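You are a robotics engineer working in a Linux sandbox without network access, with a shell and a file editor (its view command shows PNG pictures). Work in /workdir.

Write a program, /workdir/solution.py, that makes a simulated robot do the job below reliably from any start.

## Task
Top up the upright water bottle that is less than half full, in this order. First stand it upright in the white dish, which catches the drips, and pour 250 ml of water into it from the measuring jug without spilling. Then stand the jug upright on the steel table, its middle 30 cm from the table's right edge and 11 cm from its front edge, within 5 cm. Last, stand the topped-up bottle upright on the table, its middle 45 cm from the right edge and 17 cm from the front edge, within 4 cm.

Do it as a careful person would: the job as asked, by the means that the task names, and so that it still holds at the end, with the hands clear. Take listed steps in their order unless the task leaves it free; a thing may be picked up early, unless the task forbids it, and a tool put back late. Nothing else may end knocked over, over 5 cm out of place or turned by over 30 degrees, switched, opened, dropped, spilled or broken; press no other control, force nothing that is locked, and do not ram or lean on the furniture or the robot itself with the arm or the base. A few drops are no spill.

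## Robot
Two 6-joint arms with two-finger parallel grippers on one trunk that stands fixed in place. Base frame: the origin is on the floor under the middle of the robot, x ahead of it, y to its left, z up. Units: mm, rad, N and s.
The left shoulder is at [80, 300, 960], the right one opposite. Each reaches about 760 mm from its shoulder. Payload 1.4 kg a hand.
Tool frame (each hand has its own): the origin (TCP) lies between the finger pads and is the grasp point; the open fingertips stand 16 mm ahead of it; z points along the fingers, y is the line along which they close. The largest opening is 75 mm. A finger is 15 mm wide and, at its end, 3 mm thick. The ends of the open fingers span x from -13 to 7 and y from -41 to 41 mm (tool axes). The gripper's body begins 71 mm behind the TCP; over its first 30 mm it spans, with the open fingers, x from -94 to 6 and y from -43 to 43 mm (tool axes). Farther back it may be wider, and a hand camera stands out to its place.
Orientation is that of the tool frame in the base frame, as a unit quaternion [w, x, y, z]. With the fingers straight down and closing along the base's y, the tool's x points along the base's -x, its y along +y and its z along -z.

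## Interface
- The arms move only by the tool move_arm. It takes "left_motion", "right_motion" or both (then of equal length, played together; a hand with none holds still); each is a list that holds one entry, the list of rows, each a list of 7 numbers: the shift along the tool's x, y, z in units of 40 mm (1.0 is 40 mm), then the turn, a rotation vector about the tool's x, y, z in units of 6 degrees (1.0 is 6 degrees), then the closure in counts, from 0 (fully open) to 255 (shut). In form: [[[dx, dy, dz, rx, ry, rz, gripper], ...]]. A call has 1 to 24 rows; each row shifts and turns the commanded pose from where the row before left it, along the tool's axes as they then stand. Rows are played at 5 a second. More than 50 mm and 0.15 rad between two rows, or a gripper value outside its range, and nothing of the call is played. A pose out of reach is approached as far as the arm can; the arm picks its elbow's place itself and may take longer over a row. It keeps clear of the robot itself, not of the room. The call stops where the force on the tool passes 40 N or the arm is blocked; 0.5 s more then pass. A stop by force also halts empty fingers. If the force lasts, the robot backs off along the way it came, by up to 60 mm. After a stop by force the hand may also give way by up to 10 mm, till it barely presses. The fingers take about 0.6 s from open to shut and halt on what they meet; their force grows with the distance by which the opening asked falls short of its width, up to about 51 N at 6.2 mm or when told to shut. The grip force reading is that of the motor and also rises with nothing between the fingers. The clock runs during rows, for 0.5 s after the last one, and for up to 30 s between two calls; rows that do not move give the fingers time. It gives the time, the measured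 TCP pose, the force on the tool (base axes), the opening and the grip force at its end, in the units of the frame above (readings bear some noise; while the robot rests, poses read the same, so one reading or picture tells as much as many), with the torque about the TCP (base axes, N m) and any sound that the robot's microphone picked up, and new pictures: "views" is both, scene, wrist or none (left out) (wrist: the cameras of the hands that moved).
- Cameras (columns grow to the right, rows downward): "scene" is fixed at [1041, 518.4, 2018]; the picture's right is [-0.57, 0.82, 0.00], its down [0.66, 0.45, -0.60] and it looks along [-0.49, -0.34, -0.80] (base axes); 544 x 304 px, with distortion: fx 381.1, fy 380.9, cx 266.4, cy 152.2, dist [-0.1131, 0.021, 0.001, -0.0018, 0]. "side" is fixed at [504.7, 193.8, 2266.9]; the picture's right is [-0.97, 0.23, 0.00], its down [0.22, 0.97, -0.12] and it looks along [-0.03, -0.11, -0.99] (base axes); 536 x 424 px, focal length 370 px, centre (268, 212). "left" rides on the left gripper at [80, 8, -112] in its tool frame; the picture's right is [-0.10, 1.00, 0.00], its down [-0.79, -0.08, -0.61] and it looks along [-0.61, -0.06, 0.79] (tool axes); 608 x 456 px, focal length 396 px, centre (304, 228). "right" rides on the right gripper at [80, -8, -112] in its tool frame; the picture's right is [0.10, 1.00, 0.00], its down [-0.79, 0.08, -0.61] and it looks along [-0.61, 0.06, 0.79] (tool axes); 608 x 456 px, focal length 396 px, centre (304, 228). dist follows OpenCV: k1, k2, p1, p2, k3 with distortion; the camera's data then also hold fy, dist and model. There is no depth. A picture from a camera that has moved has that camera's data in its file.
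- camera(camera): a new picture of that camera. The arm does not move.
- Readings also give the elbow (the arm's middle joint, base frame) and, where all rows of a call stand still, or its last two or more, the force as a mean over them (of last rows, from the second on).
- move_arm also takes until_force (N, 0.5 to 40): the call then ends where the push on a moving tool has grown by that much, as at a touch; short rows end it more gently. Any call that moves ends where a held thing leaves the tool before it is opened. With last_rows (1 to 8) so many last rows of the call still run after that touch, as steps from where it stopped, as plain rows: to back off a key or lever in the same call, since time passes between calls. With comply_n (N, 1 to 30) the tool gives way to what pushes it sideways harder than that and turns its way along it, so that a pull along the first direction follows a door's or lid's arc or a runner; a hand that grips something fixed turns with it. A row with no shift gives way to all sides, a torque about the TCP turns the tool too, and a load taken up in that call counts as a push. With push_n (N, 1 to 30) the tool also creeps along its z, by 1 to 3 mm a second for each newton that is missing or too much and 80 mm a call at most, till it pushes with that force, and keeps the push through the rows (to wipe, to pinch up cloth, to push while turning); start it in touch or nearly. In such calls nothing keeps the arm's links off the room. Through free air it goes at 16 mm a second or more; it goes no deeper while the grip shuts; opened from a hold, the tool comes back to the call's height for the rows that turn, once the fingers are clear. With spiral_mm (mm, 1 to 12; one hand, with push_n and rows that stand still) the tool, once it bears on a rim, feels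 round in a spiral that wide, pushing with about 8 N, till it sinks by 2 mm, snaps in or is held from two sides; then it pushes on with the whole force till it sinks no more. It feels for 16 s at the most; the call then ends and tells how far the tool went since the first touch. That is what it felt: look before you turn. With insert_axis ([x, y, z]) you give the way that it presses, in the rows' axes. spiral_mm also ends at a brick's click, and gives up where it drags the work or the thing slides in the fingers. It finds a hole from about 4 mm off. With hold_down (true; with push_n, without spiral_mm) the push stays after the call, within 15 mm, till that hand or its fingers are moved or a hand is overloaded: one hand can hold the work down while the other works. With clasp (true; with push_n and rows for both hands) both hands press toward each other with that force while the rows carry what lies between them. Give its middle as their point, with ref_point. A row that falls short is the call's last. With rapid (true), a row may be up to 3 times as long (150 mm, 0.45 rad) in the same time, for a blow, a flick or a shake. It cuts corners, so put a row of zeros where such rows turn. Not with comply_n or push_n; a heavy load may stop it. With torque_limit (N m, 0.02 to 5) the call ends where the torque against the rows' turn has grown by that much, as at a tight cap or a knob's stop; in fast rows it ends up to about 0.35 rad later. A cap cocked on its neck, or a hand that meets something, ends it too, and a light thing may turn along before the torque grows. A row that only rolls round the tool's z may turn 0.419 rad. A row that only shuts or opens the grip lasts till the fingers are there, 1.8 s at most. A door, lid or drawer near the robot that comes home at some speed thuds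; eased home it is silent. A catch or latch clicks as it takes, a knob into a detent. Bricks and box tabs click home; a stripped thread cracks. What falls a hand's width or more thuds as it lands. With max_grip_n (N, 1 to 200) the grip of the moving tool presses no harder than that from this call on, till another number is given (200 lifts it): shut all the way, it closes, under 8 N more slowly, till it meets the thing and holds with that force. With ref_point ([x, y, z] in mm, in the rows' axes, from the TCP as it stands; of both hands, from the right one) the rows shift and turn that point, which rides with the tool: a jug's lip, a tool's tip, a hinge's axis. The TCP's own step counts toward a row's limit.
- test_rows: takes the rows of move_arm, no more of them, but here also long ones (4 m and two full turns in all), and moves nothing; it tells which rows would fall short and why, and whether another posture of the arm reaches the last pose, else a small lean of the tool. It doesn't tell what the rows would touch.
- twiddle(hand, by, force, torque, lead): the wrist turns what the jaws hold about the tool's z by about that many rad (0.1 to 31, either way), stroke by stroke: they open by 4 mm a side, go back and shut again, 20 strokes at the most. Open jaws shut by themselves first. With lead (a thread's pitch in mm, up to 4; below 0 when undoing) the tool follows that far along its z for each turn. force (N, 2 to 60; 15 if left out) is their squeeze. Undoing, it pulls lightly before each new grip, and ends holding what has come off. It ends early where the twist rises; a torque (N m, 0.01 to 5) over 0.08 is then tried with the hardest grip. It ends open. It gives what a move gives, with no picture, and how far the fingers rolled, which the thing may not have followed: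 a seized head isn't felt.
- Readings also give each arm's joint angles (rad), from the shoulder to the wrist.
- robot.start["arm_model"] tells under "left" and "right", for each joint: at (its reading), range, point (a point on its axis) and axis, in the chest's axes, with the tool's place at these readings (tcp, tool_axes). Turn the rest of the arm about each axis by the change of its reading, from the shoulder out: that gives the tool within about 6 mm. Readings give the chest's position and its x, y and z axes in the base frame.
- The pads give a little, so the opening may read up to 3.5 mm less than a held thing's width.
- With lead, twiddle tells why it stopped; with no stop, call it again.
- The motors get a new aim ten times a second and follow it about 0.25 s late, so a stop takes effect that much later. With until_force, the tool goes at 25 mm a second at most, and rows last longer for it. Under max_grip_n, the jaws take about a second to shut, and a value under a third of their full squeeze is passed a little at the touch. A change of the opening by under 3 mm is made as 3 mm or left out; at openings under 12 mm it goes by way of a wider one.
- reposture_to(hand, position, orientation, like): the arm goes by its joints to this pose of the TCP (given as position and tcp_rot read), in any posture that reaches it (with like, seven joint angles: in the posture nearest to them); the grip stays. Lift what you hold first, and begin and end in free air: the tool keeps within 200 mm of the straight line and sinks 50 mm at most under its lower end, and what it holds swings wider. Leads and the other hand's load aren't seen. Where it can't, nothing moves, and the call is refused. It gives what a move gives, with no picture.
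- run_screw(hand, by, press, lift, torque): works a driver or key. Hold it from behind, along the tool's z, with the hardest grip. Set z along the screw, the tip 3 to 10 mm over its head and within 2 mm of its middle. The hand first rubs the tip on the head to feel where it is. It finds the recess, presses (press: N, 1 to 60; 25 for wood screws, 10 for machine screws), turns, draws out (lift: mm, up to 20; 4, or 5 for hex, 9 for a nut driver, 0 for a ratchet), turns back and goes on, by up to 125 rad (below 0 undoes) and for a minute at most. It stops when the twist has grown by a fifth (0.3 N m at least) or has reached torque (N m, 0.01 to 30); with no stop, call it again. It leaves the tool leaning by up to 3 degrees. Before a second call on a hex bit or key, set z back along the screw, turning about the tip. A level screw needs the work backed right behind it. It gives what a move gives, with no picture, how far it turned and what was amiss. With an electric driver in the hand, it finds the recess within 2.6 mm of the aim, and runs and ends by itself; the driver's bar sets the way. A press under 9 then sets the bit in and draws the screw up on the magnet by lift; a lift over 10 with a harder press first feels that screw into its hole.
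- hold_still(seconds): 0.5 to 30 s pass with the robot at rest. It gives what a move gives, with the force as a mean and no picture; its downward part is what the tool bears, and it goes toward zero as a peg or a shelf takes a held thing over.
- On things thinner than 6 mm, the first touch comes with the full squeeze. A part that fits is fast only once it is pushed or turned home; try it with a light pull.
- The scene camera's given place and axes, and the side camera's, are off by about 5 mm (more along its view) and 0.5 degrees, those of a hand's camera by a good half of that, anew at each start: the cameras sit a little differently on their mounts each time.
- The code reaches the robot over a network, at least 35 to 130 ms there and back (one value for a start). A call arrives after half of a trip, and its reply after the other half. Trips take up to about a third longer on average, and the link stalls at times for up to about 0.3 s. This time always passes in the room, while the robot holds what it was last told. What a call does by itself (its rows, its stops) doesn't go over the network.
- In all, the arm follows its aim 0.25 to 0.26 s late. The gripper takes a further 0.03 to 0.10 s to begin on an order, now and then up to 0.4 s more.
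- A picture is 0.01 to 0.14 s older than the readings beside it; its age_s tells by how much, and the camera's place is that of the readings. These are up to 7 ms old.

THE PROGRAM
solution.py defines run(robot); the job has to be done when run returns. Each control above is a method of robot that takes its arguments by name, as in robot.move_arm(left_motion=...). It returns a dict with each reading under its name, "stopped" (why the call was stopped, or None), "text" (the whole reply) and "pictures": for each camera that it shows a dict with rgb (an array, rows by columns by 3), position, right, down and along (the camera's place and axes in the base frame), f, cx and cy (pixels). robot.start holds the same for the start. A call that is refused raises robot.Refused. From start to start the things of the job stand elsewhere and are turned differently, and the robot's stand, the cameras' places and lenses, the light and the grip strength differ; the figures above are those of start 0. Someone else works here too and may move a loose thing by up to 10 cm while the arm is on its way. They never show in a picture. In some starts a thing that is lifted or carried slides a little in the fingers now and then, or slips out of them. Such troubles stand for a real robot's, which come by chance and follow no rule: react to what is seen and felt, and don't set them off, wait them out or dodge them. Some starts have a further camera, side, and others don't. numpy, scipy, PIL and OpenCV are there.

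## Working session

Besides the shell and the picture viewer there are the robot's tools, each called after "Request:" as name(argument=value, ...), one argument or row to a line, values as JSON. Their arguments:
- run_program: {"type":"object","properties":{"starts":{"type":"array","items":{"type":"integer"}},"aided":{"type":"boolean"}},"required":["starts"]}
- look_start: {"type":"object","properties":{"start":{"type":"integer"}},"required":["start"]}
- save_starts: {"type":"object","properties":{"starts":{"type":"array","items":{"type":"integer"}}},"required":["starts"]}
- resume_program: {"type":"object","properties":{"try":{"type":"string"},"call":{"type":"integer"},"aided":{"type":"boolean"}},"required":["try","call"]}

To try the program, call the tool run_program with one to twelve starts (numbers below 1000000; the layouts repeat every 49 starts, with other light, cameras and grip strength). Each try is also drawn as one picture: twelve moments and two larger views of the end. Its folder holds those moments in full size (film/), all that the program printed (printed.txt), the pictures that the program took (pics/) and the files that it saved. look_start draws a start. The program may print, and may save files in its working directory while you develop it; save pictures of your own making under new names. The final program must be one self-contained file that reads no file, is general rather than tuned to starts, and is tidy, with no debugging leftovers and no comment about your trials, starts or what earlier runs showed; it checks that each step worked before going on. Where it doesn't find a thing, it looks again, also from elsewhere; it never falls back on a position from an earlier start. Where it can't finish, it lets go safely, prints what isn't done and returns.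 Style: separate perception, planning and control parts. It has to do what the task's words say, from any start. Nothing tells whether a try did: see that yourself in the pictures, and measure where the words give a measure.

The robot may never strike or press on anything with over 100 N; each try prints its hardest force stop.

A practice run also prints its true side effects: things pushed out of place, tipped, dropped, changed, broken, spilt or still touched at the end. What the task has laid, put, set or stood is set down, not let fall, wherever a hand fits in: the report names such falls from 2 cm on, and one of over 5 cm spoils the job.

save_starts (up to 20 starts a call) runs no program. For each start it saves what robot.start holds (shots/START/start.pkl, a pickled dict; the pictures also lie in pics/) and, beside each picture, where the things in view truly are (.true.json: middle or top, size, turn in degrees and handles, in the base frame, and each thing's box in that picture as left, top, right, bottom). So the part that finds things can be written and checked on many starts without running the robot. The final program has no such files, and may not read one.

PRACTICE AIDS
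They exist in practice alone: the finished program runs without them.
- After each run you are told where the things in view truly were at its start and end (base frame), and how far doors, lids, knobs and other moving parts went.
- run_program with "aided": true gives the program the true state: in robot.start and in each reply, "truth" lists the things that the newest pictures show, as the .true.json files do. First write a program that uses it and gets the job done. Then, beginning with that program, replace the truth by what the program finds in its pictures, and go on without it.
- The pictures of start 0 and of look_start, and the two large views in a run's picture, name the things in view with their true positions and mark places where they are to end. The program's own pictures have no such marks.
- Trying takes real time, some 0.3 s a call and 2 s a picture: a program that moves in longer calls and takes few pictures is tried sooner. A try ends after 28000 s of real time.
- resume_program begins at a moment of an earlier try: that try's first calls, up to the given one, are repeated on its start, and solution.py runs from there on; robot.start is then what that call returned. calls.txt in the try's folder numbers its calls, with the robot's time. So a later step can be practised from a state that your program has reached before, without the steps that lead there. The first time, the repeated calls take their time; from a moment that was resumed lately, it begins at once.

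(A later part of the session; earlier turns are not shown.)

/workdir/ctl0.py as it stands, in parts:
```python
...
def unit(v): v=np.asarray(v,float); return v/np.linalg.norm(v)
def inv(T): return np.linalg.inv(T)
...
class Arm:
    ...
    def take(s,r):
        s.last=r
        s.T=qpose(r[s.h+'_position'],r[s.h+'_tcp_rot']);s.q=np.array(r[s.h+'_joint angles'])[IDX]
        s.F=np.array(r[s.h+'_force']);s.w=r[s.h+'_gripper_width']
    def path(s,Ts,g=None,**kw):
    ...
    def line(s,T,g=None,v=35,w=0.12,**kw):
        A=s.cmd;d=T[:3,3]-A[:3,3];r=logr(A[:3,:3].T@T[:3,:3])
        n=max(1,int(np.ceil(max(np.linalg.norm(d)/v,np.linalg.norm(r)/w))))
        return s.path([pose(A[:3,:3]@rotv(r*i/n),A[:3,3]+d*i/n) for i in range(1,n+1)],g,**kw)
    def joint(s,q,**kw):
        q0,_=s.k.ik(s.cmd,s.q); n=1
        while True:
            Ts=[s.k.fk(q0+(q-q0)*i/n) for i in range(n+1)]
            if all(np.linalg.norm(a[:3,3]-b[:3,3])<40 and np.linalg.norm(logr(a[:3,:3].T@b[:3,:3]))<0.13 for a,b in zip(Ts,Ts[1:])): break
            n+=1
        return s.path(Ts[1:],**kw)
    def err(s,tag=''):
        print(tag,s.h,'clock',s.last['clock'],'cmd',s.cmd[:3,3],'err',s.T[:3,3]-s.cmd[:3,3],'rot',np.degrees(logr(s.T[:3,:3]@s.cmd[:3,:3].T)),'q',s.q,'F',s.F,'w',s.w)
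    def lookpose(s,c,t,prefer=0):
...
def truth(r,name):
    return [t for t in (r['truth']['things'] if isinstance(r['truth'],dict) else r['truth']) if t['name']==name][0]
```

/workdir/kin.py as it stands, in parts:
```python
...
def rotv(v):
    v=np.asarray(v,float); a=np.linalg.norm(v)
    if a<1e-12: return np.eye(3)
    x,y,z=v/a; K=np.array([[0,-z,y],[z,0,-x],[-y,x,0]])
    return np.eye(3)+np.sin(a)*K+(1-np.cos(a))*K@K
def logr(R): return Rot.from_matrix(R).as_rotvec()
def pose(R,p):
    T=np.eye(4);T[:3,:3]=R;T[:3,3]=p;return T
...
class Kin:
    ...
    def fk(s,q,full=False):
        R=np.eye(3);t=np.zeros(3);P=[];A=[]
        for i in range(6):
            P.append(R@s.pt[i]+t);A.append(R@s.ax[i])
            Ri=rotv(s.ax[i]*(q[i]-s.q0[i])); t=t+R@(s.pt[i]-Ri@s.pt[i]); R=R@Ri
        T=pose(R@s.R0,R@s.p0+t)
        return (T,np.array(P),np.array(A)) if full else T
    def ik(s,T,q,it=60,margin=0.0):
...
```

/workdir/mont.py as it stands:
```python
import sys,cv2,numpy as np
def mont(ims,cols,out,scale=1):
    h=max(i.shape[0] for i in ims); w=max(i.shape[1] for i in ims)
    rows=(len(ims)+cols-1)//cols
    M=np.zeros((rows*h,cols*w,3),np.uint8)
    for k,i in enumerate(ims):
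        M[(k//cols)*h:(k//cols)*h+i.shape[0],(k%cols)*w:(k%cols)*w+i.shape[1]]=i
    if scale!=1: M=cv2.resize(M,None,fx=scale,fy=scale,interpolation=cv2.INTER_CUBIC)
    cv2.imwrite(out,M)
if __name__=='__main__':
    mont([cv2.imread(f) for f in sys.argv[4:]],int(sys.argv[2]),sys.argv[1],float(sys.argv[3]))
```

View /workdir/v/a.png

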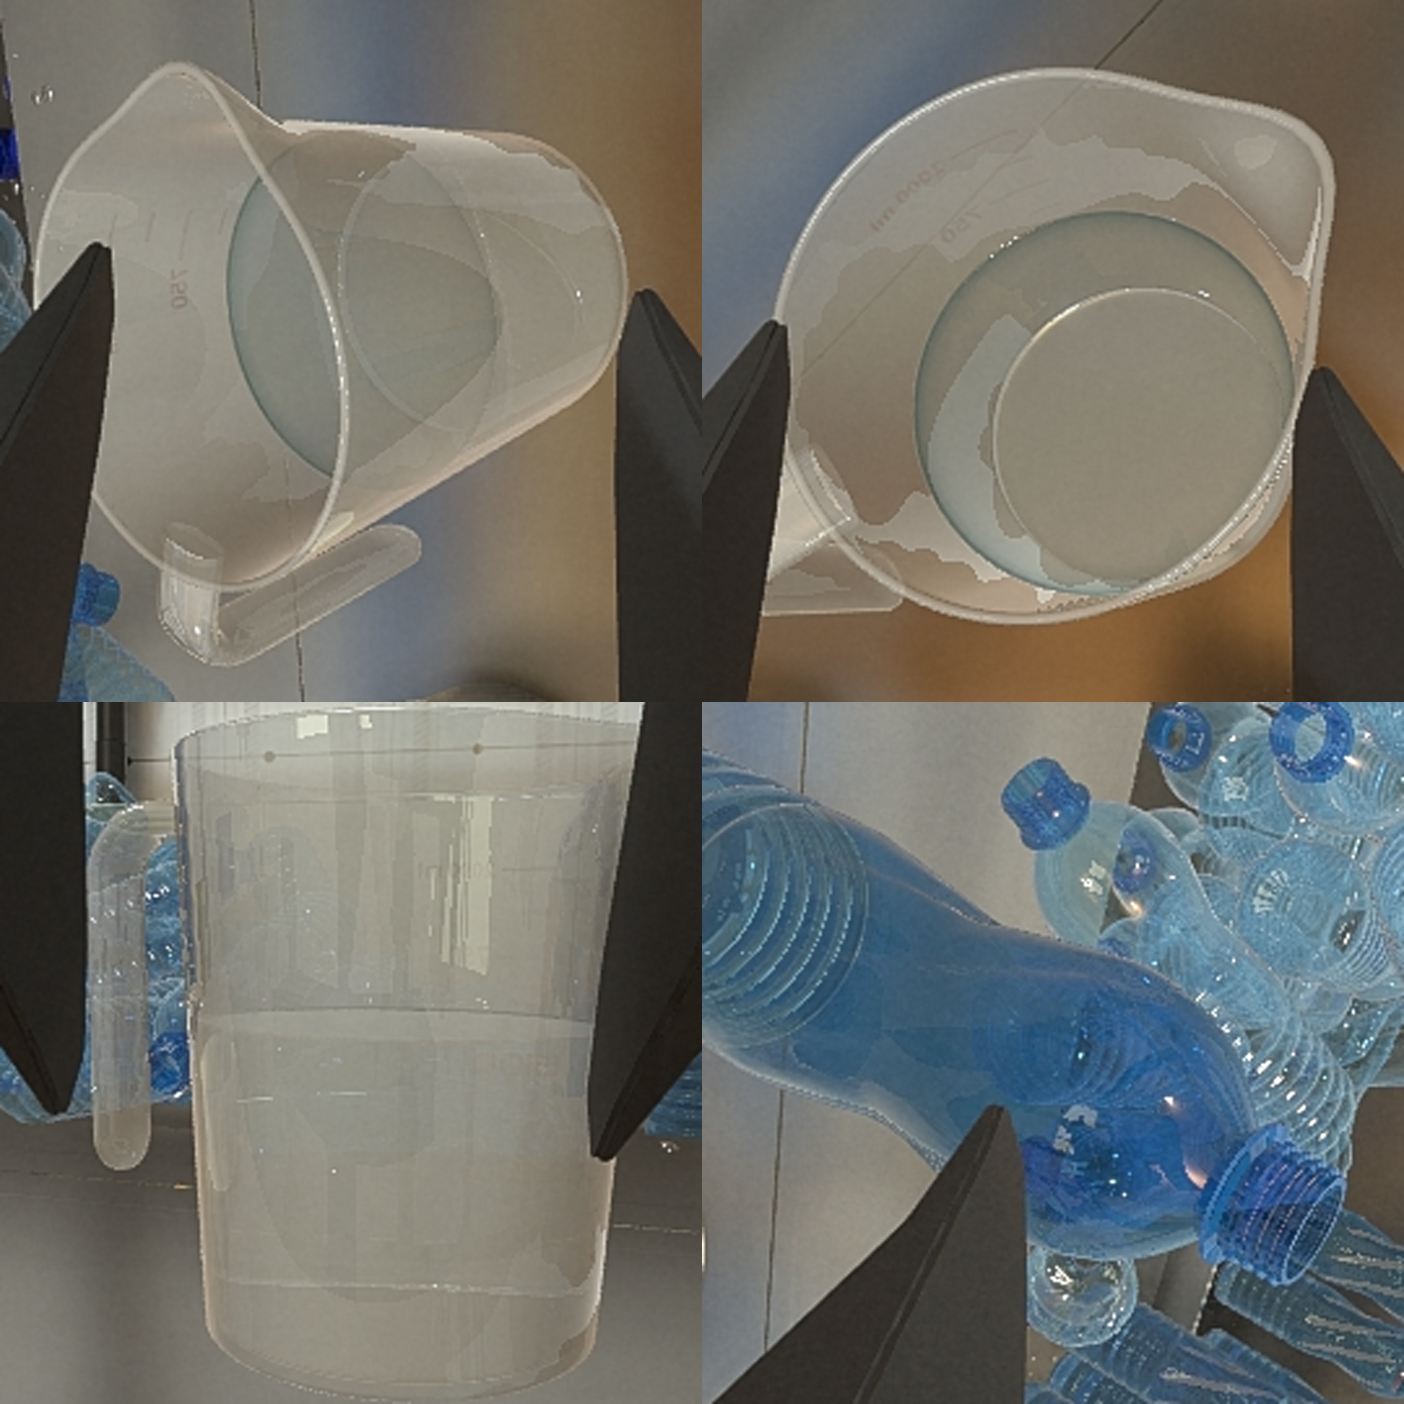

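```bash
cd /workdir
cat > dev.py <<'E'
import json,cv2,numpy as np,glob
from kin import *
from mont import mont
np.set_printoptions(precision=2,suppress=True,linewidth=170)
def load(p):
    d=json.load(open(p.replace('.png','')+'.json')); d['rgb']=cv2.imread(p.replace('.png','')+'.png')[:,:,::-1].copy(); return d
def campose(d):
    R=np.array([d['right'],d['down'],d['along']]).T;U,_,V=np.linalg.svd(R);return pose(U@V,d['position'])
def proj(d,C,X):
    x=(np.asarray(X,float)-C[:3,3])@C[:3,:3]; return x[...,:2]/x[...,2:]*d['f']+[d['cx']-.5,d['cy']-.5]
def draw(d,uvs,s=2,cols=None,crop=None):
    im=d['rgb'][:,:,::-1].copy(); o=np.zeros(2)
    if crop is not None: im=im[crop[1]:crop[1]+crop[3],crop[0]:crop[0]+crop[2]]; o=np.array(crop[:2])
    im=cv2.resize(im,None,fx=s,fy=s,interpolation=cv2.INTER_CUBIC)
    for k,uv in enumerate(uvs):
        for u in uv:
            if np.all(np.abs(u)<5000): cv2.circle(im,tuple(int(x) for x in np.round(((u-o+.5)*s-.5)*4)),4,(cols[k] if cols else [(0,0,255),(0,255,0),(0,255,255),(255,0,255),(255,255,0)][k%5]),-1,cv2.LINE_AA,2)
    return im
def circ(c,r,z,n=60):
    a=np.linspace(0,2*np.pi,n,endpoint=False);return np.c_[c[0]+r*np.cos(a),c[1]+r*np.sin(a),np.full(n,z)]
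E
python3 - <<'E'
from dev import *
P='runs/004_start3/pics/'
ims=[]
y=np.radians(77);j=np.array([626,-191])-12.5*np.array([np.cos(y),np.sin(y)])
for n in ['008_right','009_right','012_right','014_right','016_left','019_left']:
    d=load(P+n);C=campose(d)
    X=[circ(j,60,1035),circ(j,50,890),circ([615,2],60,931),circ([663,129],13.5,1124),circ([663,129],31,895),np.linspace([525,-530,890],[525,500,890],100),np.linspace([644,-112,930],[644,-112,1020],20)]
    ims.append(draw(d,[proj(d,C,x) for x in X],1))
mont(ims,3,'v/a.png')
E
```

```text
(no output)
```

View /workdir/v/a.png

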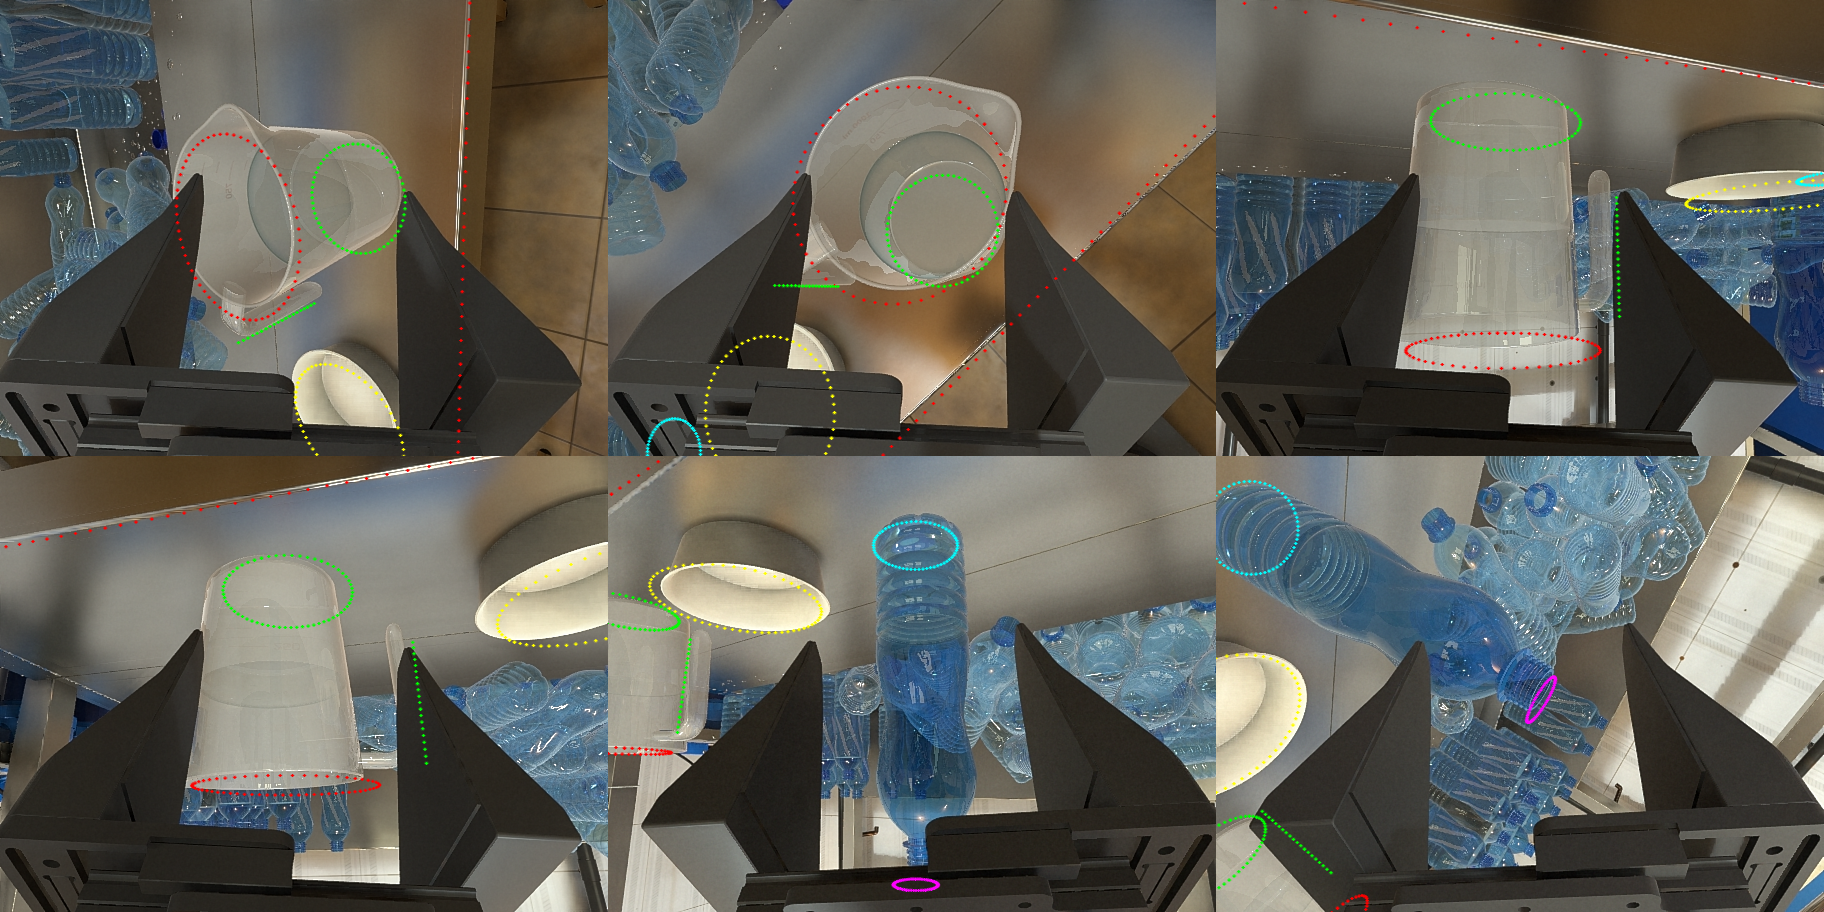

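```bash
cd /workdir; cat > t2.py <<'E'
import pickle,numpy as np
from kin import *
np.set_printoptions(precision=2,suppress=True,linewidth=150)
d=pickle.load(open('shots/0/start.pkl','rb'))
k=Kin(d['arm_model']['right'])
def Rz(a): return rotv([0,0,a])
def Ry(a): return rotv([0,a,0])
def grip(zh,al,side,skew=0):
    z=Rz(skew)@np.array([0,side*np.cos(al),-np.sin(al)]); y=np.cross([0,0,1],z);y/=np.linalg.norm(y)
    return pose(np.c_[np.cross(y,z),y,z],[-93,0,zh])
LIP=np.array([74,0,143])
def jug(lip,az,th):
    R=Rz(az)@Ry(th); return pose(R,lip-R@LIP)
for zh,al,skew in [(100,10,0),(100,20,0),(80,20,0),(80,30,0),(70,0,0),(100,10,25),(100,10,-25)]:
  G=grip(zh,np.radians(al),-1,np.radians(skew))
  out=[]
  for az in range(30,151,15):
    best=0
    for D in range(800,400,-20):
        lip=np.array([60+D,-300,1145.]);q=[0,0.8,1,0,1.57,0];ok=True
        for th in (40,55,68):
            q,e=k.ik(jug(lip,np.radians(az),np.radians(th))@G,q,margin=0.1)
            if e>1 or q[2]<0.5: ok=False;break
        if ok: best=D;break
    out.append((az,best))
  print(zh,al,skew,out)
E
python3 t2.py; python3 - <<'E'
import json,glob,os,numpy as np
o=[]
for s in range(39):
    T={}
    for f in glob.glob(f'/workdir/shots/{s}/pics/*.true.json'):
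        for th in json.load(open(f))['things']: T.setdefault(th['name'],{}).update(th)
    d=np.array(T['dish']['top'][:2]);o.append((s,int(np.linalg.norm(d-[60,-300])),int(np.linalg.norm(d-[60,300]))))
print(sorted(o,key=lambda x:x[1]))
E
```

```text
100 10 0 [(30, 0), (45, 580), (60, 600), (75, 620), (90, 600), (105, 580), (120, 520), (135, 460), (150, 0)]
100 20 0 [(30, 0), (45, 500), (60, 560), (75, 580), (90, 580), (105, 540), (120, 500), (135, 440), (150, 0)]
80 20 0 [(30, 0), (45, 520), (60, 580), (75, 580), (90, 580), (105, 560), (120, 500), (135, 440), (150, 0)]
80 30 0 [(30, 0), (45, 0), (60, 520), (75, 540), (90, 540), (105, 520), (120, 480), (135, 420), (150, 0)]
70 0 0 [(30, 620), (45, 660), (60, 660), (75, 660), (90, 640), (105, 600), (120, 540), (135, 480), (150, 0)]
100 10 25 [(30, 0), (45, 0), (60, 460), (75, 480), (90, 460), (105, 420), (120, 0), (135, 0), (150, 0)]
100 10 -25 [(30, 0), (45, 620), (60, 640), (75, 660), (90, 660), (105, 640), (120, 600), (135, 560), (150, 520)]
[(10, 516, 514), (4, 525, 589), (37, 534, 522), (24, 550, 592), (35, 551, 553), (11, 554, 607), (22, 554, 553), (21, 557, 598), (0, 562, 561), (34, 569, 557), (14, 574, 590), (38, 574, 646), (8, 575, 565), (9, 575, 565), (18, 575, 577), (30, 575, 565), (33, 575, 565), (20, 577, 628), (26, 578, 567), (5, 580, 634), (12, 580, 596), (13, 580, 646), (32, 593, 621), (31, 594, 579), (15, 599, 592), (29, 604, 541), (2, 611, 606), (7, 617, 561), (25, 622, 509), (3, 631, 629), (17, 636, 649), (16, 637, 631), (27, 639, 632), (1, 644, 586), (23, 646, 500), (28, 656, 711), (19, 659, 702), (36, 662, 627), (6, 710, 678)]
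```

```bash
cd /workdir
cat > ex2.py <<'E'
def Rz(a): return rotv([0,0,a])
def Ry(a): return rotv([0,a,0])
def tool(p,az,pitch):
    z=np.array([np.cos(az)*np.cos(pitch),np.sin(az)*np.cos(pitch),-np.sin(pitch)]);y=unit(np.cross([0,0,1],z))
    return pose(np.c_[np.cross(y,z),y,z],p)
def sh(T,v): T=T.copy();T[:3,3]+=v;return T
def goto(a,T,**kw):
    q,e=a.k.ik(T,[0,.5,1.3,.3,1.57,0]);print('goto ik',e,q);return a.joint(q,**kw)
def exact(a,T,**kw):
    r=a.line(T,v=20,**kw);a.err('ex0')
    C=a.cmd.copy();C[:3,3]+=T[:3,3]-a.T[:3,3];r=a.line(C,**kw);a.err('ex1');return r
B,J='part-filled water bottle','measuring jug'
def run(robot):
    rad=np.radians
    L,R=Arm(robot,'left'),Arm(robot,'right')
    for a in (L,R):
        T=a.cmd.copy();T[:3,3]+=[-20,0,200]; T[:3,:3]=rotv([0,-0.6,0])@T[:3,:3]
        r=a.line(T)
    b=np.array(truth(robot.start,B)['centre']);d=np.array(truth(robot.start,'dish')['top']);j=truth(robot.start,J)
    az=np.arctan2(b[1]-300,b[0]-60)
    G=tool([b[0],b[1],1114],az,rad(15))
    goto(L,G@pose(np.eye(3),[0,0,-80]),views='wrist')
    exact(L,G,views='wrist')
    r=L.path([L.cmd]*6,255,max_grip_n=25,views='both');L.err('grip');print(truth(r,B),r['left_finger_force'])
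    r=L.line(sh(L.cmd,[0,0,62]),v=20,views='wrist');L.err('lift');print(truth(r,B))
    for i in range(3):
        c=np.array(truth(r,B)['centre']);r=L.line(sh(L.cmd,[d[0]-c[0],d[1]-c[1],0]),v=20,views='wrist');L.err('over');print(truth(r,B))
    c=np.array(truth(r,B)['centre']);r=L.line(sh(L.cmd,[0,0,1011-c[2]-6]),v=12,views='wrist');L.err('down');print(truth(r,B))
    r=L.path([L.cmd]*4,0,views='wrist');print(truth(r,B))
    r=L.line(L.cmd@pose(np.eye(3),[0,0,-90]),views='wrist');print(truth(r,B))
    h=np.array(j['handles'][0]);az=rad(j['yaw']+90)
    G=tool([h[0],h[1],985],az,rad(12));G=G@pose(np.eye(3),[0,0,6])
    goto(R,sh(G@pose(np.eye(3),[0,0,-90]),[0,0,60]),views='wrist')
    R.line(G@pose(np.eye(3),[0,0,-90]),120,views='wrist')
    exact(R,G,views='wrist');print(truth(R.last,J))
    r=R.path([R.cmd]*5,255,views='both');R.err('grip');print(truth(r,J),r['right_finger_force'])
    r=R.line(sh(R.cmd,[0,0,60]),v=12,views='both');R.err('lift');print(truth(r,J))
    r=R.path([R.cmd]*15,views='wrist');R.err('wait');print(truth(r,J),r['text'])
E
cat kin.py ctl0.py ex2.py > solution.py
```

```text
(no output)
```

Request:
run_program(
  starts=[14],
  aided=true,
)

```text
start 14: the program ran to its end; ended at 35 s after 20 calls; force stops 0; side effects: jug is still touched; picture: runs/005_start14/film.png
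truly, at the start (base frame, mm): part-filled water bottle middle [584.0, 134.0, 1007.0], turned 167.0 degrees; dish top [559.0, -16.0, 894.0], turned -151.0 degrees; measuring jug middle [636.0, -260.0, 962.0], turned -56.0 degrees; white plastic dish middle [559.0, -16.0, 910.0], turned -151.0 degrees; pump switch middle [634.0, -519.0, 1179.0], turned to -0.0 degrees (shut 0.0, open 90.0); sediment filter bowl middle [664.0, -627.0, 756.0], turned -90.0 degrees
truly, at the end (base frame, mm): part-filled water bottle middle [553.0, -12.0, 1011.0], turned 162.0 degrees; dish top [557.0, -30.0, 894.0], turned -156.0 degrees; measuring jug middle [631.0, -264.0, 968.0], turned -51.0 degrees; filling table apron top [585.0, 120.0, 890.0], turned -90.0 degrees; bottle cap middle [896.0, -314.0, 847.0], turned -90.0 degrees; bottle cap middle [895.0, -278.0, 847.0], turned -90.0 degrees; water bottle middle [913.0, -442.0, 957.0], turned -8.0 degrees; pump switch middle [634.0, -519.0, 1179.0], turned to -0.0 degrees (shut 0.0, open 90.0); white plastic dish middle [557.0, -30.0, 910.0], turned -156.0 degrees; bottle cap middle [896.0, -244.0, 847.0], turned -90.0 degrees; bottle cap middle [926.0, -291.0, 847.0], turned -90.0 degrees; plastic bottle middle [926.0, -167.0, 900.0], turned -105.0 degrees; bottle cap middle [931.0, -257.0, 847.0], turned -90.0 degrees; water bottle middle [916.0, -509.0, 1007.0], turned 145.0 degrees; water bottle middle [978.0, -376.0, 957.0], turned -133.0 degrees; bottle of rusty water middle [980.0, -442.0, 957.0], turned -90.0 degrees
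truly, parts that move: pump switch turns from 0 (shut) to 90 (open) degrees: -0 at the start, -0 to -0 on the way, -0 at the end
9544142840039072 [-0.36  0.45  1.49 -0.02  0.65 -0.28]
ex0 right clock 26.9 cmd [ 685.87 -323.72  983.75] err [-1.47 -3.38  2.75] rot [-0.34 -0.47  0.04] q [-0.22  0.73  1.37 -0.23  0.78 -0.22] F [-8.9  1.3 -0.7] w 40.0
ex1 right clock 27.7 cmd [ 687.33 -320.34  981.01] err [-2.03 -3.96  3.29] rot [-0.27 -0.21 -0.16] q [-0.22  0.73  1.37 -0.23  0.79 -0.22] F [-4.1  0.2  0.4] w 40.0
{'name': 'measuring jug', 'centre': [638.0, -260.0, 962.0], 'size': [173.0, 120.0, 145.0], 'yaw': -55.0, 'tilt': 0, 'foot_top_z': [890.0, 1035.0], 'handles': [[684.0, -325.0, 970.0]]}
grip right clock 29.7 cmd [ 687.33 -320.34  981.01] err [-1.83 -2.56  4.69] rot [ 1.53  0.68 -0.6 ] q [-0.22  0.74  1.36 -0.24  0.79 -0.18] F [-2.7  0.4  0.2] w 10.4
{'name': 'measuring jug', 'centre': [638.0, -258.0, 964.0], 'size': [173.0, 120.0, 145.0], 'yaw': -54.0, 'tilt': 1, 'foot_top_z': [889.0, 1038.0], 'handles': [[686.0, -323.0, 972.0]]} 50.5
lift right clock 31.4 cmd [ 687.33 -320.34 1041.01] err [ -4.93  -3.56 -48.31] rot [-0.88  5.66 -0.99] q [-0.21  0.73  1.24  0.01  0.82 -0.25] F [-4.4  0.5 -8.3] w 9.6
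{'name': 'measuring jug', 'centre': [631.0, -264.0, 968.0], 'size': [173.0, 120.0, 145.0], 'yaw': -51.0, 'tilt': 7, 'foot_top_z': [887.0, 1048.0], 'handles': [[682.0, -325.0, 977.0]]}
wait right clock 35.0 cmd [ 687.33 -320.34 1041.01] err [ -4.83  -3.66 -48.41] rot [-0.87  5.66 -0.83] q [-0.21  0.73  1.24  0.01  0.82 -0.25] F [-6.1  0.9 -8.3] w 9.6
{'name': 'measuring jug', 'centre': [631.0, -264.0, 968.0], 'size': [173.0, 120.0, 145.0], 'yaw': -51.0, 'tilt': 7, 'foot_top_z': [887.0, 1049.0], 'handles': [[682.0, -325.0, 977.0]]} clock: 35.0
left_position: [483.9, 3.1, 1163.0]
left_tcp_rot: [0.602, 0.124, 0.783, -0.096]
left_force: [3.1, -2.4, 1.7]
left_mean force: [3.09, -1.93, 1.61]
left_ft_torque: [-0.02, -0.03, -0.07]
left_gripper_width: 74.4
left_finger_force: 0.0
left_joint angles: [0.726, 0.147, 0.0, 1.473, 0.234, 1.967, 0.113]
left_elbow: [104.1, 261.0, 1220.9]
right_position: [682.5, -324.0, 992.6]
right_tcp_rot: [0.564, -0.217, 0.775, 0.185]
right_force: [-6.1, 0.9, -8.3]
right_mean force: [-5.7, 1.23, -8.25]
right_ft_torque: [-0.36, -0.49, 0.06]
right_gripper_width: 9.6
right_finger_force: 50.5
right_joint angles: [-0.209, 0.735, 0.0, 1.244, 0.009, 0.819, -0.251]
right_elbow: [253.1, -341.1, 1155.9]
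right joints allow a turn about the tool's z of: [2.269, -1.745]
chest position: [0.3, -0.0, 960.2]
chest axes: [[1.0, 0.0, -0.0001], [0.0, 1.0, 0.0001], [0.0001, -0.0001, 1.0]]
```

```bash
cd /workdir; cut -c1-200 runs/005_start14/printed.txt | head -26; ls runs/005_start14/pics/*.png | xargs -n1 basename | tr '\n' ' '; cat runs/005_start14/calls.txt | tr '\n' ';'
```

```text
goto ik 0.0016141606943231445 [ 0.31 -0.08  1.82  0.09  1.57  0.  ]
ex0 left clock 7.1 cmd [ 584.  134. 1114.] err [-3.1  1.2 -1.9] rot [ 0.16  0.68 -0.06] q [0.3  0.21 1.6  0.04 1.57 0.  ] F [-5.9  3.5 -3.6] w 75.1
ex1 left clock 7.9 cmd [ 587.1  132.8 1115.9] err [-2.4  0.8 -0.4] rot [-0.03  0.06 -0.14] q [0.31 0.22 1.58 0.04 1.57 0.  ] F [-5.6  1.9 -2. ] w 75.1
grip left clock 11.9 cmd [ 587.1  132.8 1115.9] err [-1.9  0.6  0.5] rot [-0.03  0.06 -0.14] q [0.31 0.22 1.57 0.04 1.57 0.  ] F [-2.2  1.   0.7] w 24.4
{'name': 'part-filled water bottle', 'centre': [584.0, 134.0, 1007.0], 'size': [65.0, 62.0, 234.0], 'yaw': 167.0, 'tilt': 0, 'foot_top_z': [890.0, 1124.0]} 21.7
lift left clock 13.4 cmd [ 587.1  132.8 1177.9] err [ -5.6   1.7 -21. ] rot [ 1.    3.38 -0.05] q [0.31 0.26 1.31 0.32 1.57 0.  ] F [-5.6  2.5 -7. ] w 24.1
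{'name': 'part-filled water bottle', 'centre': [576.0, 138.0, 1047.0], 'size': [65.0, 62.0, 234.0], 'yaw': 164.0, 'tilt': 2, 'foot_top_z': [928.0, 1165.0]}
over left clock 15.6 cmd [ 570.1  -21.2 1177.9] err [ -3.1   3.1 -19.5] rot [ 1.99  2.58 -0.37] q [0.64 0.53 0.92 0.45 1.89 0.09] F [-6.6  5.6 -9. ] w 24.1
{'name': 'part-filled water bottle', 'centre': [564.0, -13.0, 1046.0], 'size': [65.0, 62.0, 234.0], 'yaw': 164.0, 'tilt': 3, 'foot_top_z': [927.0, 1166.0]}
over left clock 16.4 cmd [ 565.1  -24.2 1177.9] err [ -1.8   1.3 -19.5] rot [ 1.98  2.65 -0.52] q [0.65 0.53 0.92 0.46 1.9  0.09] F [-0.3  1.2 -2.5] w 24.1
{'name': 'part-filled water bottle', 'centre': [560.0, -18.0, 1046.0], 'size': [65.0, 62.0, 234.0], 'yaw': 163.0, 'tilt': 3, 'foot_top_z': [927.0, 1165.0]}
over left clock 17.2 cmd [ 564.1  -22.2 1177.9] err [ -0.9  -0.2 -23.1] rot [ 2.29  3.02 -0.47] q [0.65 0.53 0.93 0.46 1.9  0.09] F [ 4.1 -2.4  0.9] w 24.1
{'name': 'part-filled water bottle', 'centre': [559.0, -17.0, 1042.0], 'size': [65.0, 62.0, 234.0], 'yaw': 163.0, 'tilt': 4, 'foot_top_z': [923.0, 1162.0]}
down left clock 18.7 cmd [ 564.1  -22.2 1140.9] err [ -0.1  -1.  -16.1] rot [ 1.75  2.1  -0.34] q [0.65 0.48 1.15 0.27 1.9  0.09] F [ 8.1 -6.   4.7] w 24.1
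{'name': 'part-filled water bottle', 'centre': [559.0, -17.0, 1013.0], 'size': [65.0, 62.0, 234.0], 'yaw': 162.0, 'tilt': 4, 'foot_top_z': [893.0, 1132.0]}
{'name': 'part-filled water bottle', 'centre': [553.0, -12.0, 1011.0], 'size': [65.0, 62.0, 234.0], 'yaw': 162.0, 'tilt': 0, 'foot_top_z': [894.0, 1128.0]}
{'name': 'part-filled water bottle', 'centre': [553.0, -12.0, 1011.0], 'size': [65.0, 62.0, 234.0], 'yaw': 162.0, 'tilt': 0, 'foot_top_z': [894.0, 1128.0]}
goto ik 0.009544142840039072 [-0.36  0.45  1.49 -0.02  0.65 -0.28]
ex0 right clock 26.9 cmd [ 685.87 -323.72  983.75] err [-1.47 -3.38  2.75] rot [-0.34 -0.47  0.04] q [-0.22  0.73  1.37 -0.23  0.78 -0.22] F [-8.9  1.3 -0.7] w 40.0
ex1 right clock 27.7 cmd [ 687.33 -320.34  981.01] err [-2.03 -3.96  3.29] rot [-0.27 -0.21 -0.16] q [-0.22  0.73  1.37 -0.23  0.79 -0.22] F [-4.1  0.2  0.4] w 40.0
{'name': 'measuring jug', 'centre': [638.0, -260.0, 962.0], 'size': [173.0, 120.0, 145.0], 'yaw': -55.0, 'tilt': 0, 'foot_top_z': [890.0, 1035.0], 'handles': [[684.0, -325.0, 970.0]]}
grip right clock 29.7 cmd [ 687.33 -320.34  981.01] err [-1.83 -2.56  4.69] rot [ 1.53  0.68 -0.6 ] q [-0.22  0.74  1.36 -0.24  0.79 -0.18] F [-2.7  0.4  0.2] w 10.4
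{'name': 'measuring jug', 'centre': [638.0, -258.0, 964.0], 'size': [173.0, 120.0, 145.0], 'yaw': -54.0, 'tilt': 1, 'foot_top_z': [889.0, 1038.0], 'handles': [[686.0, -323.0, 972.0]]} 50.5
lift right clock 31.4 cmd [ 687.33 -320.34 1041.01] err [ -4.93  -3.56 -48.31] rot [-0.88  5.66 -0.99] q [-0.21  0.73  1.24  0.01  0.82 -0.25] F [-4.4  0.5 -8.3] w 9.6
{'name': 'measuring jug', 'centre': [631.0, -264.0, 968.0], 'size': [173.0, 120.0, 145.0], 'yaw': -51.0, 'tilt': 7, 'foot_top_z': [887.0, 1048.0], 'handles': [[682.0, -325.0, 977.0]]}
wait right clock 35.0 cmd [ 687.33 -320.34 1041.01] err [ -4.83  -3.66 -48.41] rot [-0.87  5.66 -0.83] q [-0.21  0.73  1.24  0.01  0.82 -0.25] F [-6.1  0.9 -8.3] w 9.6
000_left.png 000_right.png 000_scene.png 000_side.png 003_left.png 005_left.png 006_left.png 007_left.png 007_scene.png 008_left.png 009_left.png 010_left.png 011_left.png 013_left.png 014_left.png 015_left.png 016_right.png 018_right.png 019_right.png 020_right.png 021_right.png 021_scene.png 022_right.png 022_scene.png 023_right.png 1 1.8 s move_arm;2 3.6 s move_arm;3 5.5 s move_arm;4 7.1 s move_arm;5 7.9 s move_arm;6 11.9 s move_arm;7 13.4 s move_arm;8 15.6 s move_arm;9 16.4 s move_arm;10 17.2 s move_arm;11 18.7 s move_arm;12 20.5 s move_arm;13 21.7 s move_arm;14 24.2 s move_arm;15 25.2 s move_arm;16 26.9 s move_arm;17 27.7 s move_arm;18 29.7 s move_arm;19 31.4 s move_arm;20 35.0 s move_arm;
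```

View /workdir/runs/005_start14/film.png

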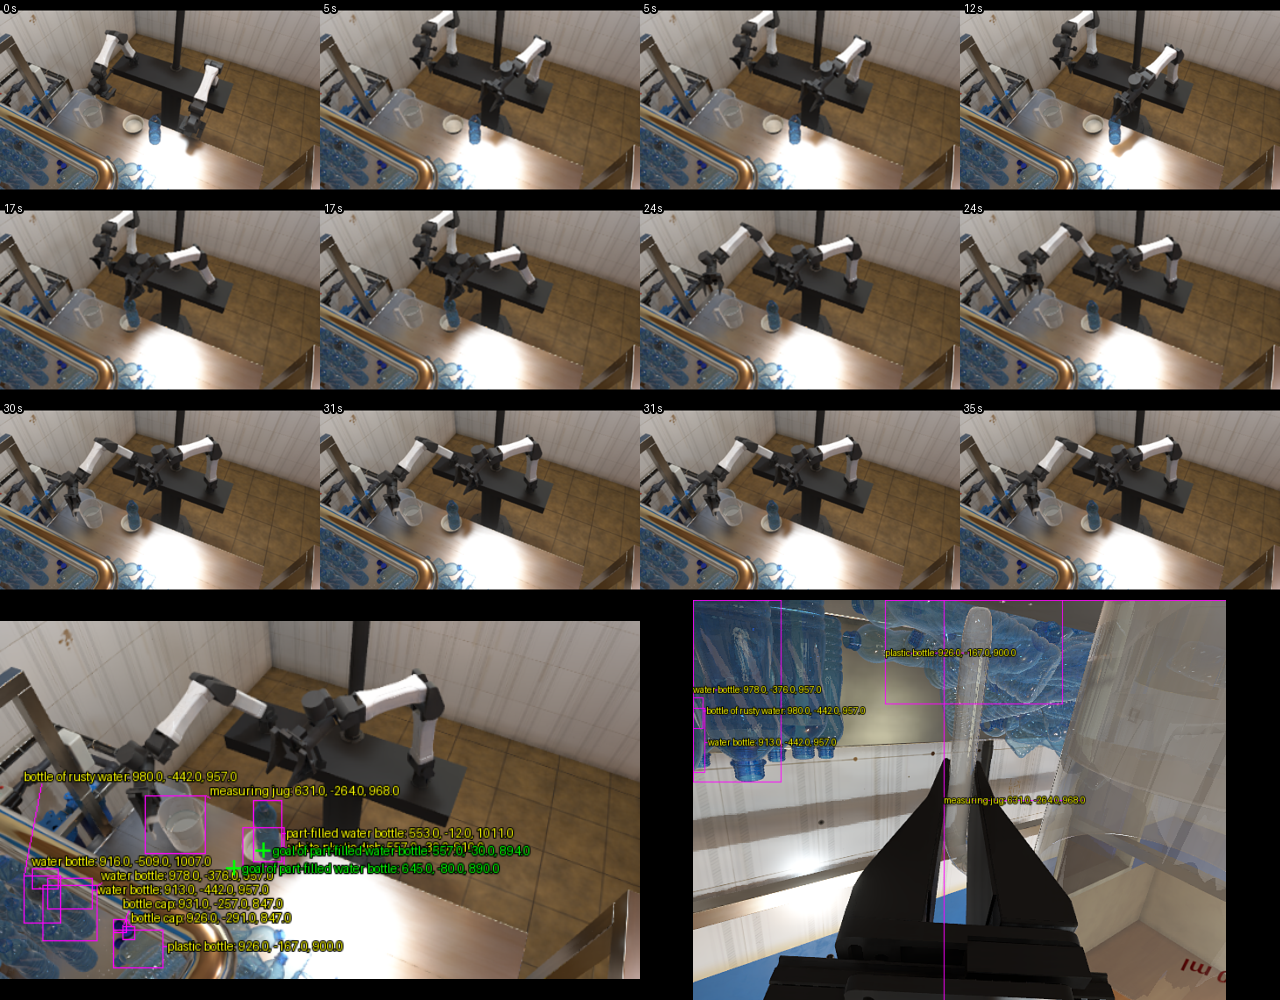

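```bash
cd /workdir
cat > ctl1.py <<'E'
LOG=[]
def Rz(a): return rotv([0,0,a])
def Ry(a): return rotv([0,a,0])
def tool(p,az,pitch):
    z=np.array([np.cos(az)*np.cos(pitch),np.sin(az)*np.cos(pitch),-np.sin(pitch)]);y=unit(np.cross([0,0,1],z))
    return pose(np.c_[np.cross(y,z),y,z],p)
def sh(T,v): T=T.copy();T[:3,3]+=v;return T
def tr(v): return pose(np.eye(3),v)
B,J='part-filled water bottle','measuring jug'
rad=np.radians
K=np.array([80,80,80,10,10,10.])
class SArm(Arm):
    def __init__(s,robot,h):
        super().__init__(robot,h); s.goal=s.T.copy(); s.qg=s.k.ik(s.T,s.q)[0]; s.bias=np.zeros(6); s.W=0; s.com=np.zeros(3); s.qc=s.qg.copy()
    def sag(s,q,W):
        T,P,A=s.k.fk(q,True); c=(T@np.r_[s.com,1])[:3]
        return np.cross(A,c-P)[:,2]*W/1000/K
    def go(s,qs,g=None,W=None,**kw):
        W0=s.W; s.W=s.W if W is None else W; Ts=[]
        for i,q in enumerate(qs):
            qc=q+s.sag(q,W0+(s.W-W0)*(i+1)/len(qs))+s.bias
            n=1
            while True:
                X=[s.k.fk(s.qc+(qc-s.qc)*j/n) for j in range(n+1)]
                if all(np.linalg.norm(a[:3,3]-b[:3,3])<45 and np.linalg.norm(logr(a[:3,:3].T@b[:3,:3]))<0.14 for a,b in zip(X,X[1:])): break
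                n+=1
            Ts+=X[1:]; s.qc=qc
        s.qg=np.array(qs[-1]); s.goal=s.k.fk(s.qg)
        r=s.path(Ts,g,**kw)
        LOG.append(dict(h=s.h,qc=s.qc.tolist(),q=s.q.tolist(),qg=s.qg.tolist(),T=s.T.tolist(),F=s.F.tolist(),M=r[s.h+'_ft_torque'],W=s.W,clock=r['clock'],truth=r.get('truth'),w=s.w))
        json.dump(LOG,open('log.json','w'))
        return r
    def lin(s,T,g=None,v=25,w=0.1,**kw):
        A=s.goal;d=T[:3,3]-A[:3,3];r=logr(A[:3,:3].T@T[:3,:3])
        n=max(1,int(np.ceil(max(np.linalg.norm(d)/v,np.linalg.norm(r)/w))))
        return s.poses([pose(A[:3,:3]@rotv(r*i/n),A[:3,3]+d*i/n) for i in range(1,n+1)],g,**kw)
    def poses(s,Ts,g=None,**kw):
        q=s.qg;qs=[]
        for T in Ts:
            q,e=s.k.ik(T,q);qs.append(q)
            if e>2: print('IK FAIL',e,q)
        return s.go(qs,g,**kw)
    def to(s,T,g=None,**kw):
        q,e=s.k.ik(T,[0,.5,1.3,.3,1.57,0])
        if e>2: print('IK FAIL',e,q)
        return s.go([q],g,**kw)
    def fix(s,n=1,**kw):
        for i in range(n):
            s.bias+=0.8*(s.qg-s.k.ik(s.T,s.q)[0]); r=s.go([s.qg]*2,**(kw if i==n-1 else {}))
        return r
    def wait(s,n,g=None,**kw): return s.go([s.qg]*n,g,**kw)
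    def err(s,tag=''):
        print(tag,s.h[0],s.last['clock'],'goal',s.goal[:3,3].round(),'err',(s.T[:3,3]-s.goal[:3,3]).round(1),np.degrees(logr(s.T[:3,:3]@s.goal[:3,:3].T)).round(1),'q',s.q,'bias',np.degrees(s.bias).round(1),'F',s.F,'w',s.w)
def tt(r,n):
    try: t=truth(r,n); return {k:t[k] for k in ('centre','yaw','tilt','handles','foot_top_z') if k in t}
    except IndexError: return None
E
cat > ex3.py <<'E'
def run(robot):
    L,R=SArm(robot,'left'),SArm(robot,'right')
    for a in (L,R):
        T=a.goal.copy();T[:3,3]+=[-20,0,200]; T[:3,:3]=rotv([0,-0.6,0])@T[:3,:3]
        r=a.lin(T,v=40)
    b=np.array(truth(robot.start,B)['centre']);d=np.array(truth(robot.start,'dish')['top']);j=truth(robot.start,J)
    az=np.arctan2(b[1]-300,b[0]-60)
    G=tool([b[0],b[1],1114],az,rad(15))
    L.to(G@tr([0,0,-80]))
    L.lin(G);L.fix(1)
    r=L.wait(6,255,max_grip_n=25);L.com=(inv(L.T)@[b[0],b[1],940,1])[:3]
    r=L.lin(sh(L.goal,[0,0,55]),v=15,W=2.5);L.err('lift');print(tt(r,B))
    c=np.array(truth(r,B)['centre']);r=L.lin(sh(L.goal,[d[0]-c[0],d[1]-c[1],0]),v=20);L.err('over');print(tt(r,B))
    c=np.array(truth(r,B)['centre']);r=L.lin(sh(L.goal,[d[0]-c[0],d[1]-c[1],1011-c[2]]),v=12);L.err('down');print(tt(r,B))
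    r=L.wait(4,W=0);L.err('unload');print(tt(r,B))
    r=L.wait(4,0);print(tt(r,B));b=np.array(truth(r,B)['centre'])
    r=L.lin(L.goal@tr([0,0,-90]))
    p=L.lookpose(np.array([b[0]-120,b[1]+210,1180]),np.array([b[0],b[1],1100]),prefer=rad(-90));L.go([p[2]],views='wrist');L.err('look')
    h=np.array(j['handles'][0]);az=rad(j['yaw']+90)
    G=tool([h[0],h[1],985],az,rad(12));G=G@tr([0,0,10])
    R.to(sh(G@tr([0,0,-90]),[0,0,60]))
    R.lin(G@tr([0,0,-90]),120)
    R.lin(G);R.fix(1)
    r=R.wait(5,255,views='wrist');R.err('grip');print(tt(r,J))
    y=rad(j['yaw']);ax=np.array(j['centre'])-12.5*np.array([np.cos(y),np.sin(y),0]);ax[2]=890
    Jp=pose(Rz(y+np.pi),ax);Gr=inv(Jp)@R.T;R.com=(inv(Gr)@[0,0,42,1])[:3]
    r=R.lin(sh(R.goal,[0,0,40]),v=8,W=6.5,views='wrist');R.err('lift');print(tt(r,J))
    r=R.fix(2,views='wrist');R.err('fix');print(tt(r,J))
    LIP=np.array([74,0,143])
    def jug(lip,az,th):
        M=Rz(az)@Ry(th); return pose(M,lip-M@LIP)
    az=np.arctan2(b[1]+300,b[0]-60)+rad(75);u=np.array([np.cos(az),np.sin(az),0])
    lip=np.array([b[0],b[1],1150])
    r=R.lin(jug(lip-60*u,az,0)@Gr,v=15,w=.06);R.err('near');print(tt(r,J))
    r=R.poses([jug(lip-60*u*(1-i/12),az,rad(25*i/12))@Gr for i in range(1,13)]);R.err('25');print(tt(r,J))
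    r=R.fix(2,views='both');R.err('fix');print(tt(r,J),b,az)
    robot.camera(camera='left')
    import pickle;pickle.dump([{k:v for k,v in a.__dict__.items() if k not in('r','last','k')} for a in (L,R)]+[Gr,az,b],open('state.pkl','wb'))
E
cat kin.py ctl0.py ctl1.py ex3.py > solution.py
```

```text
(no output)
```

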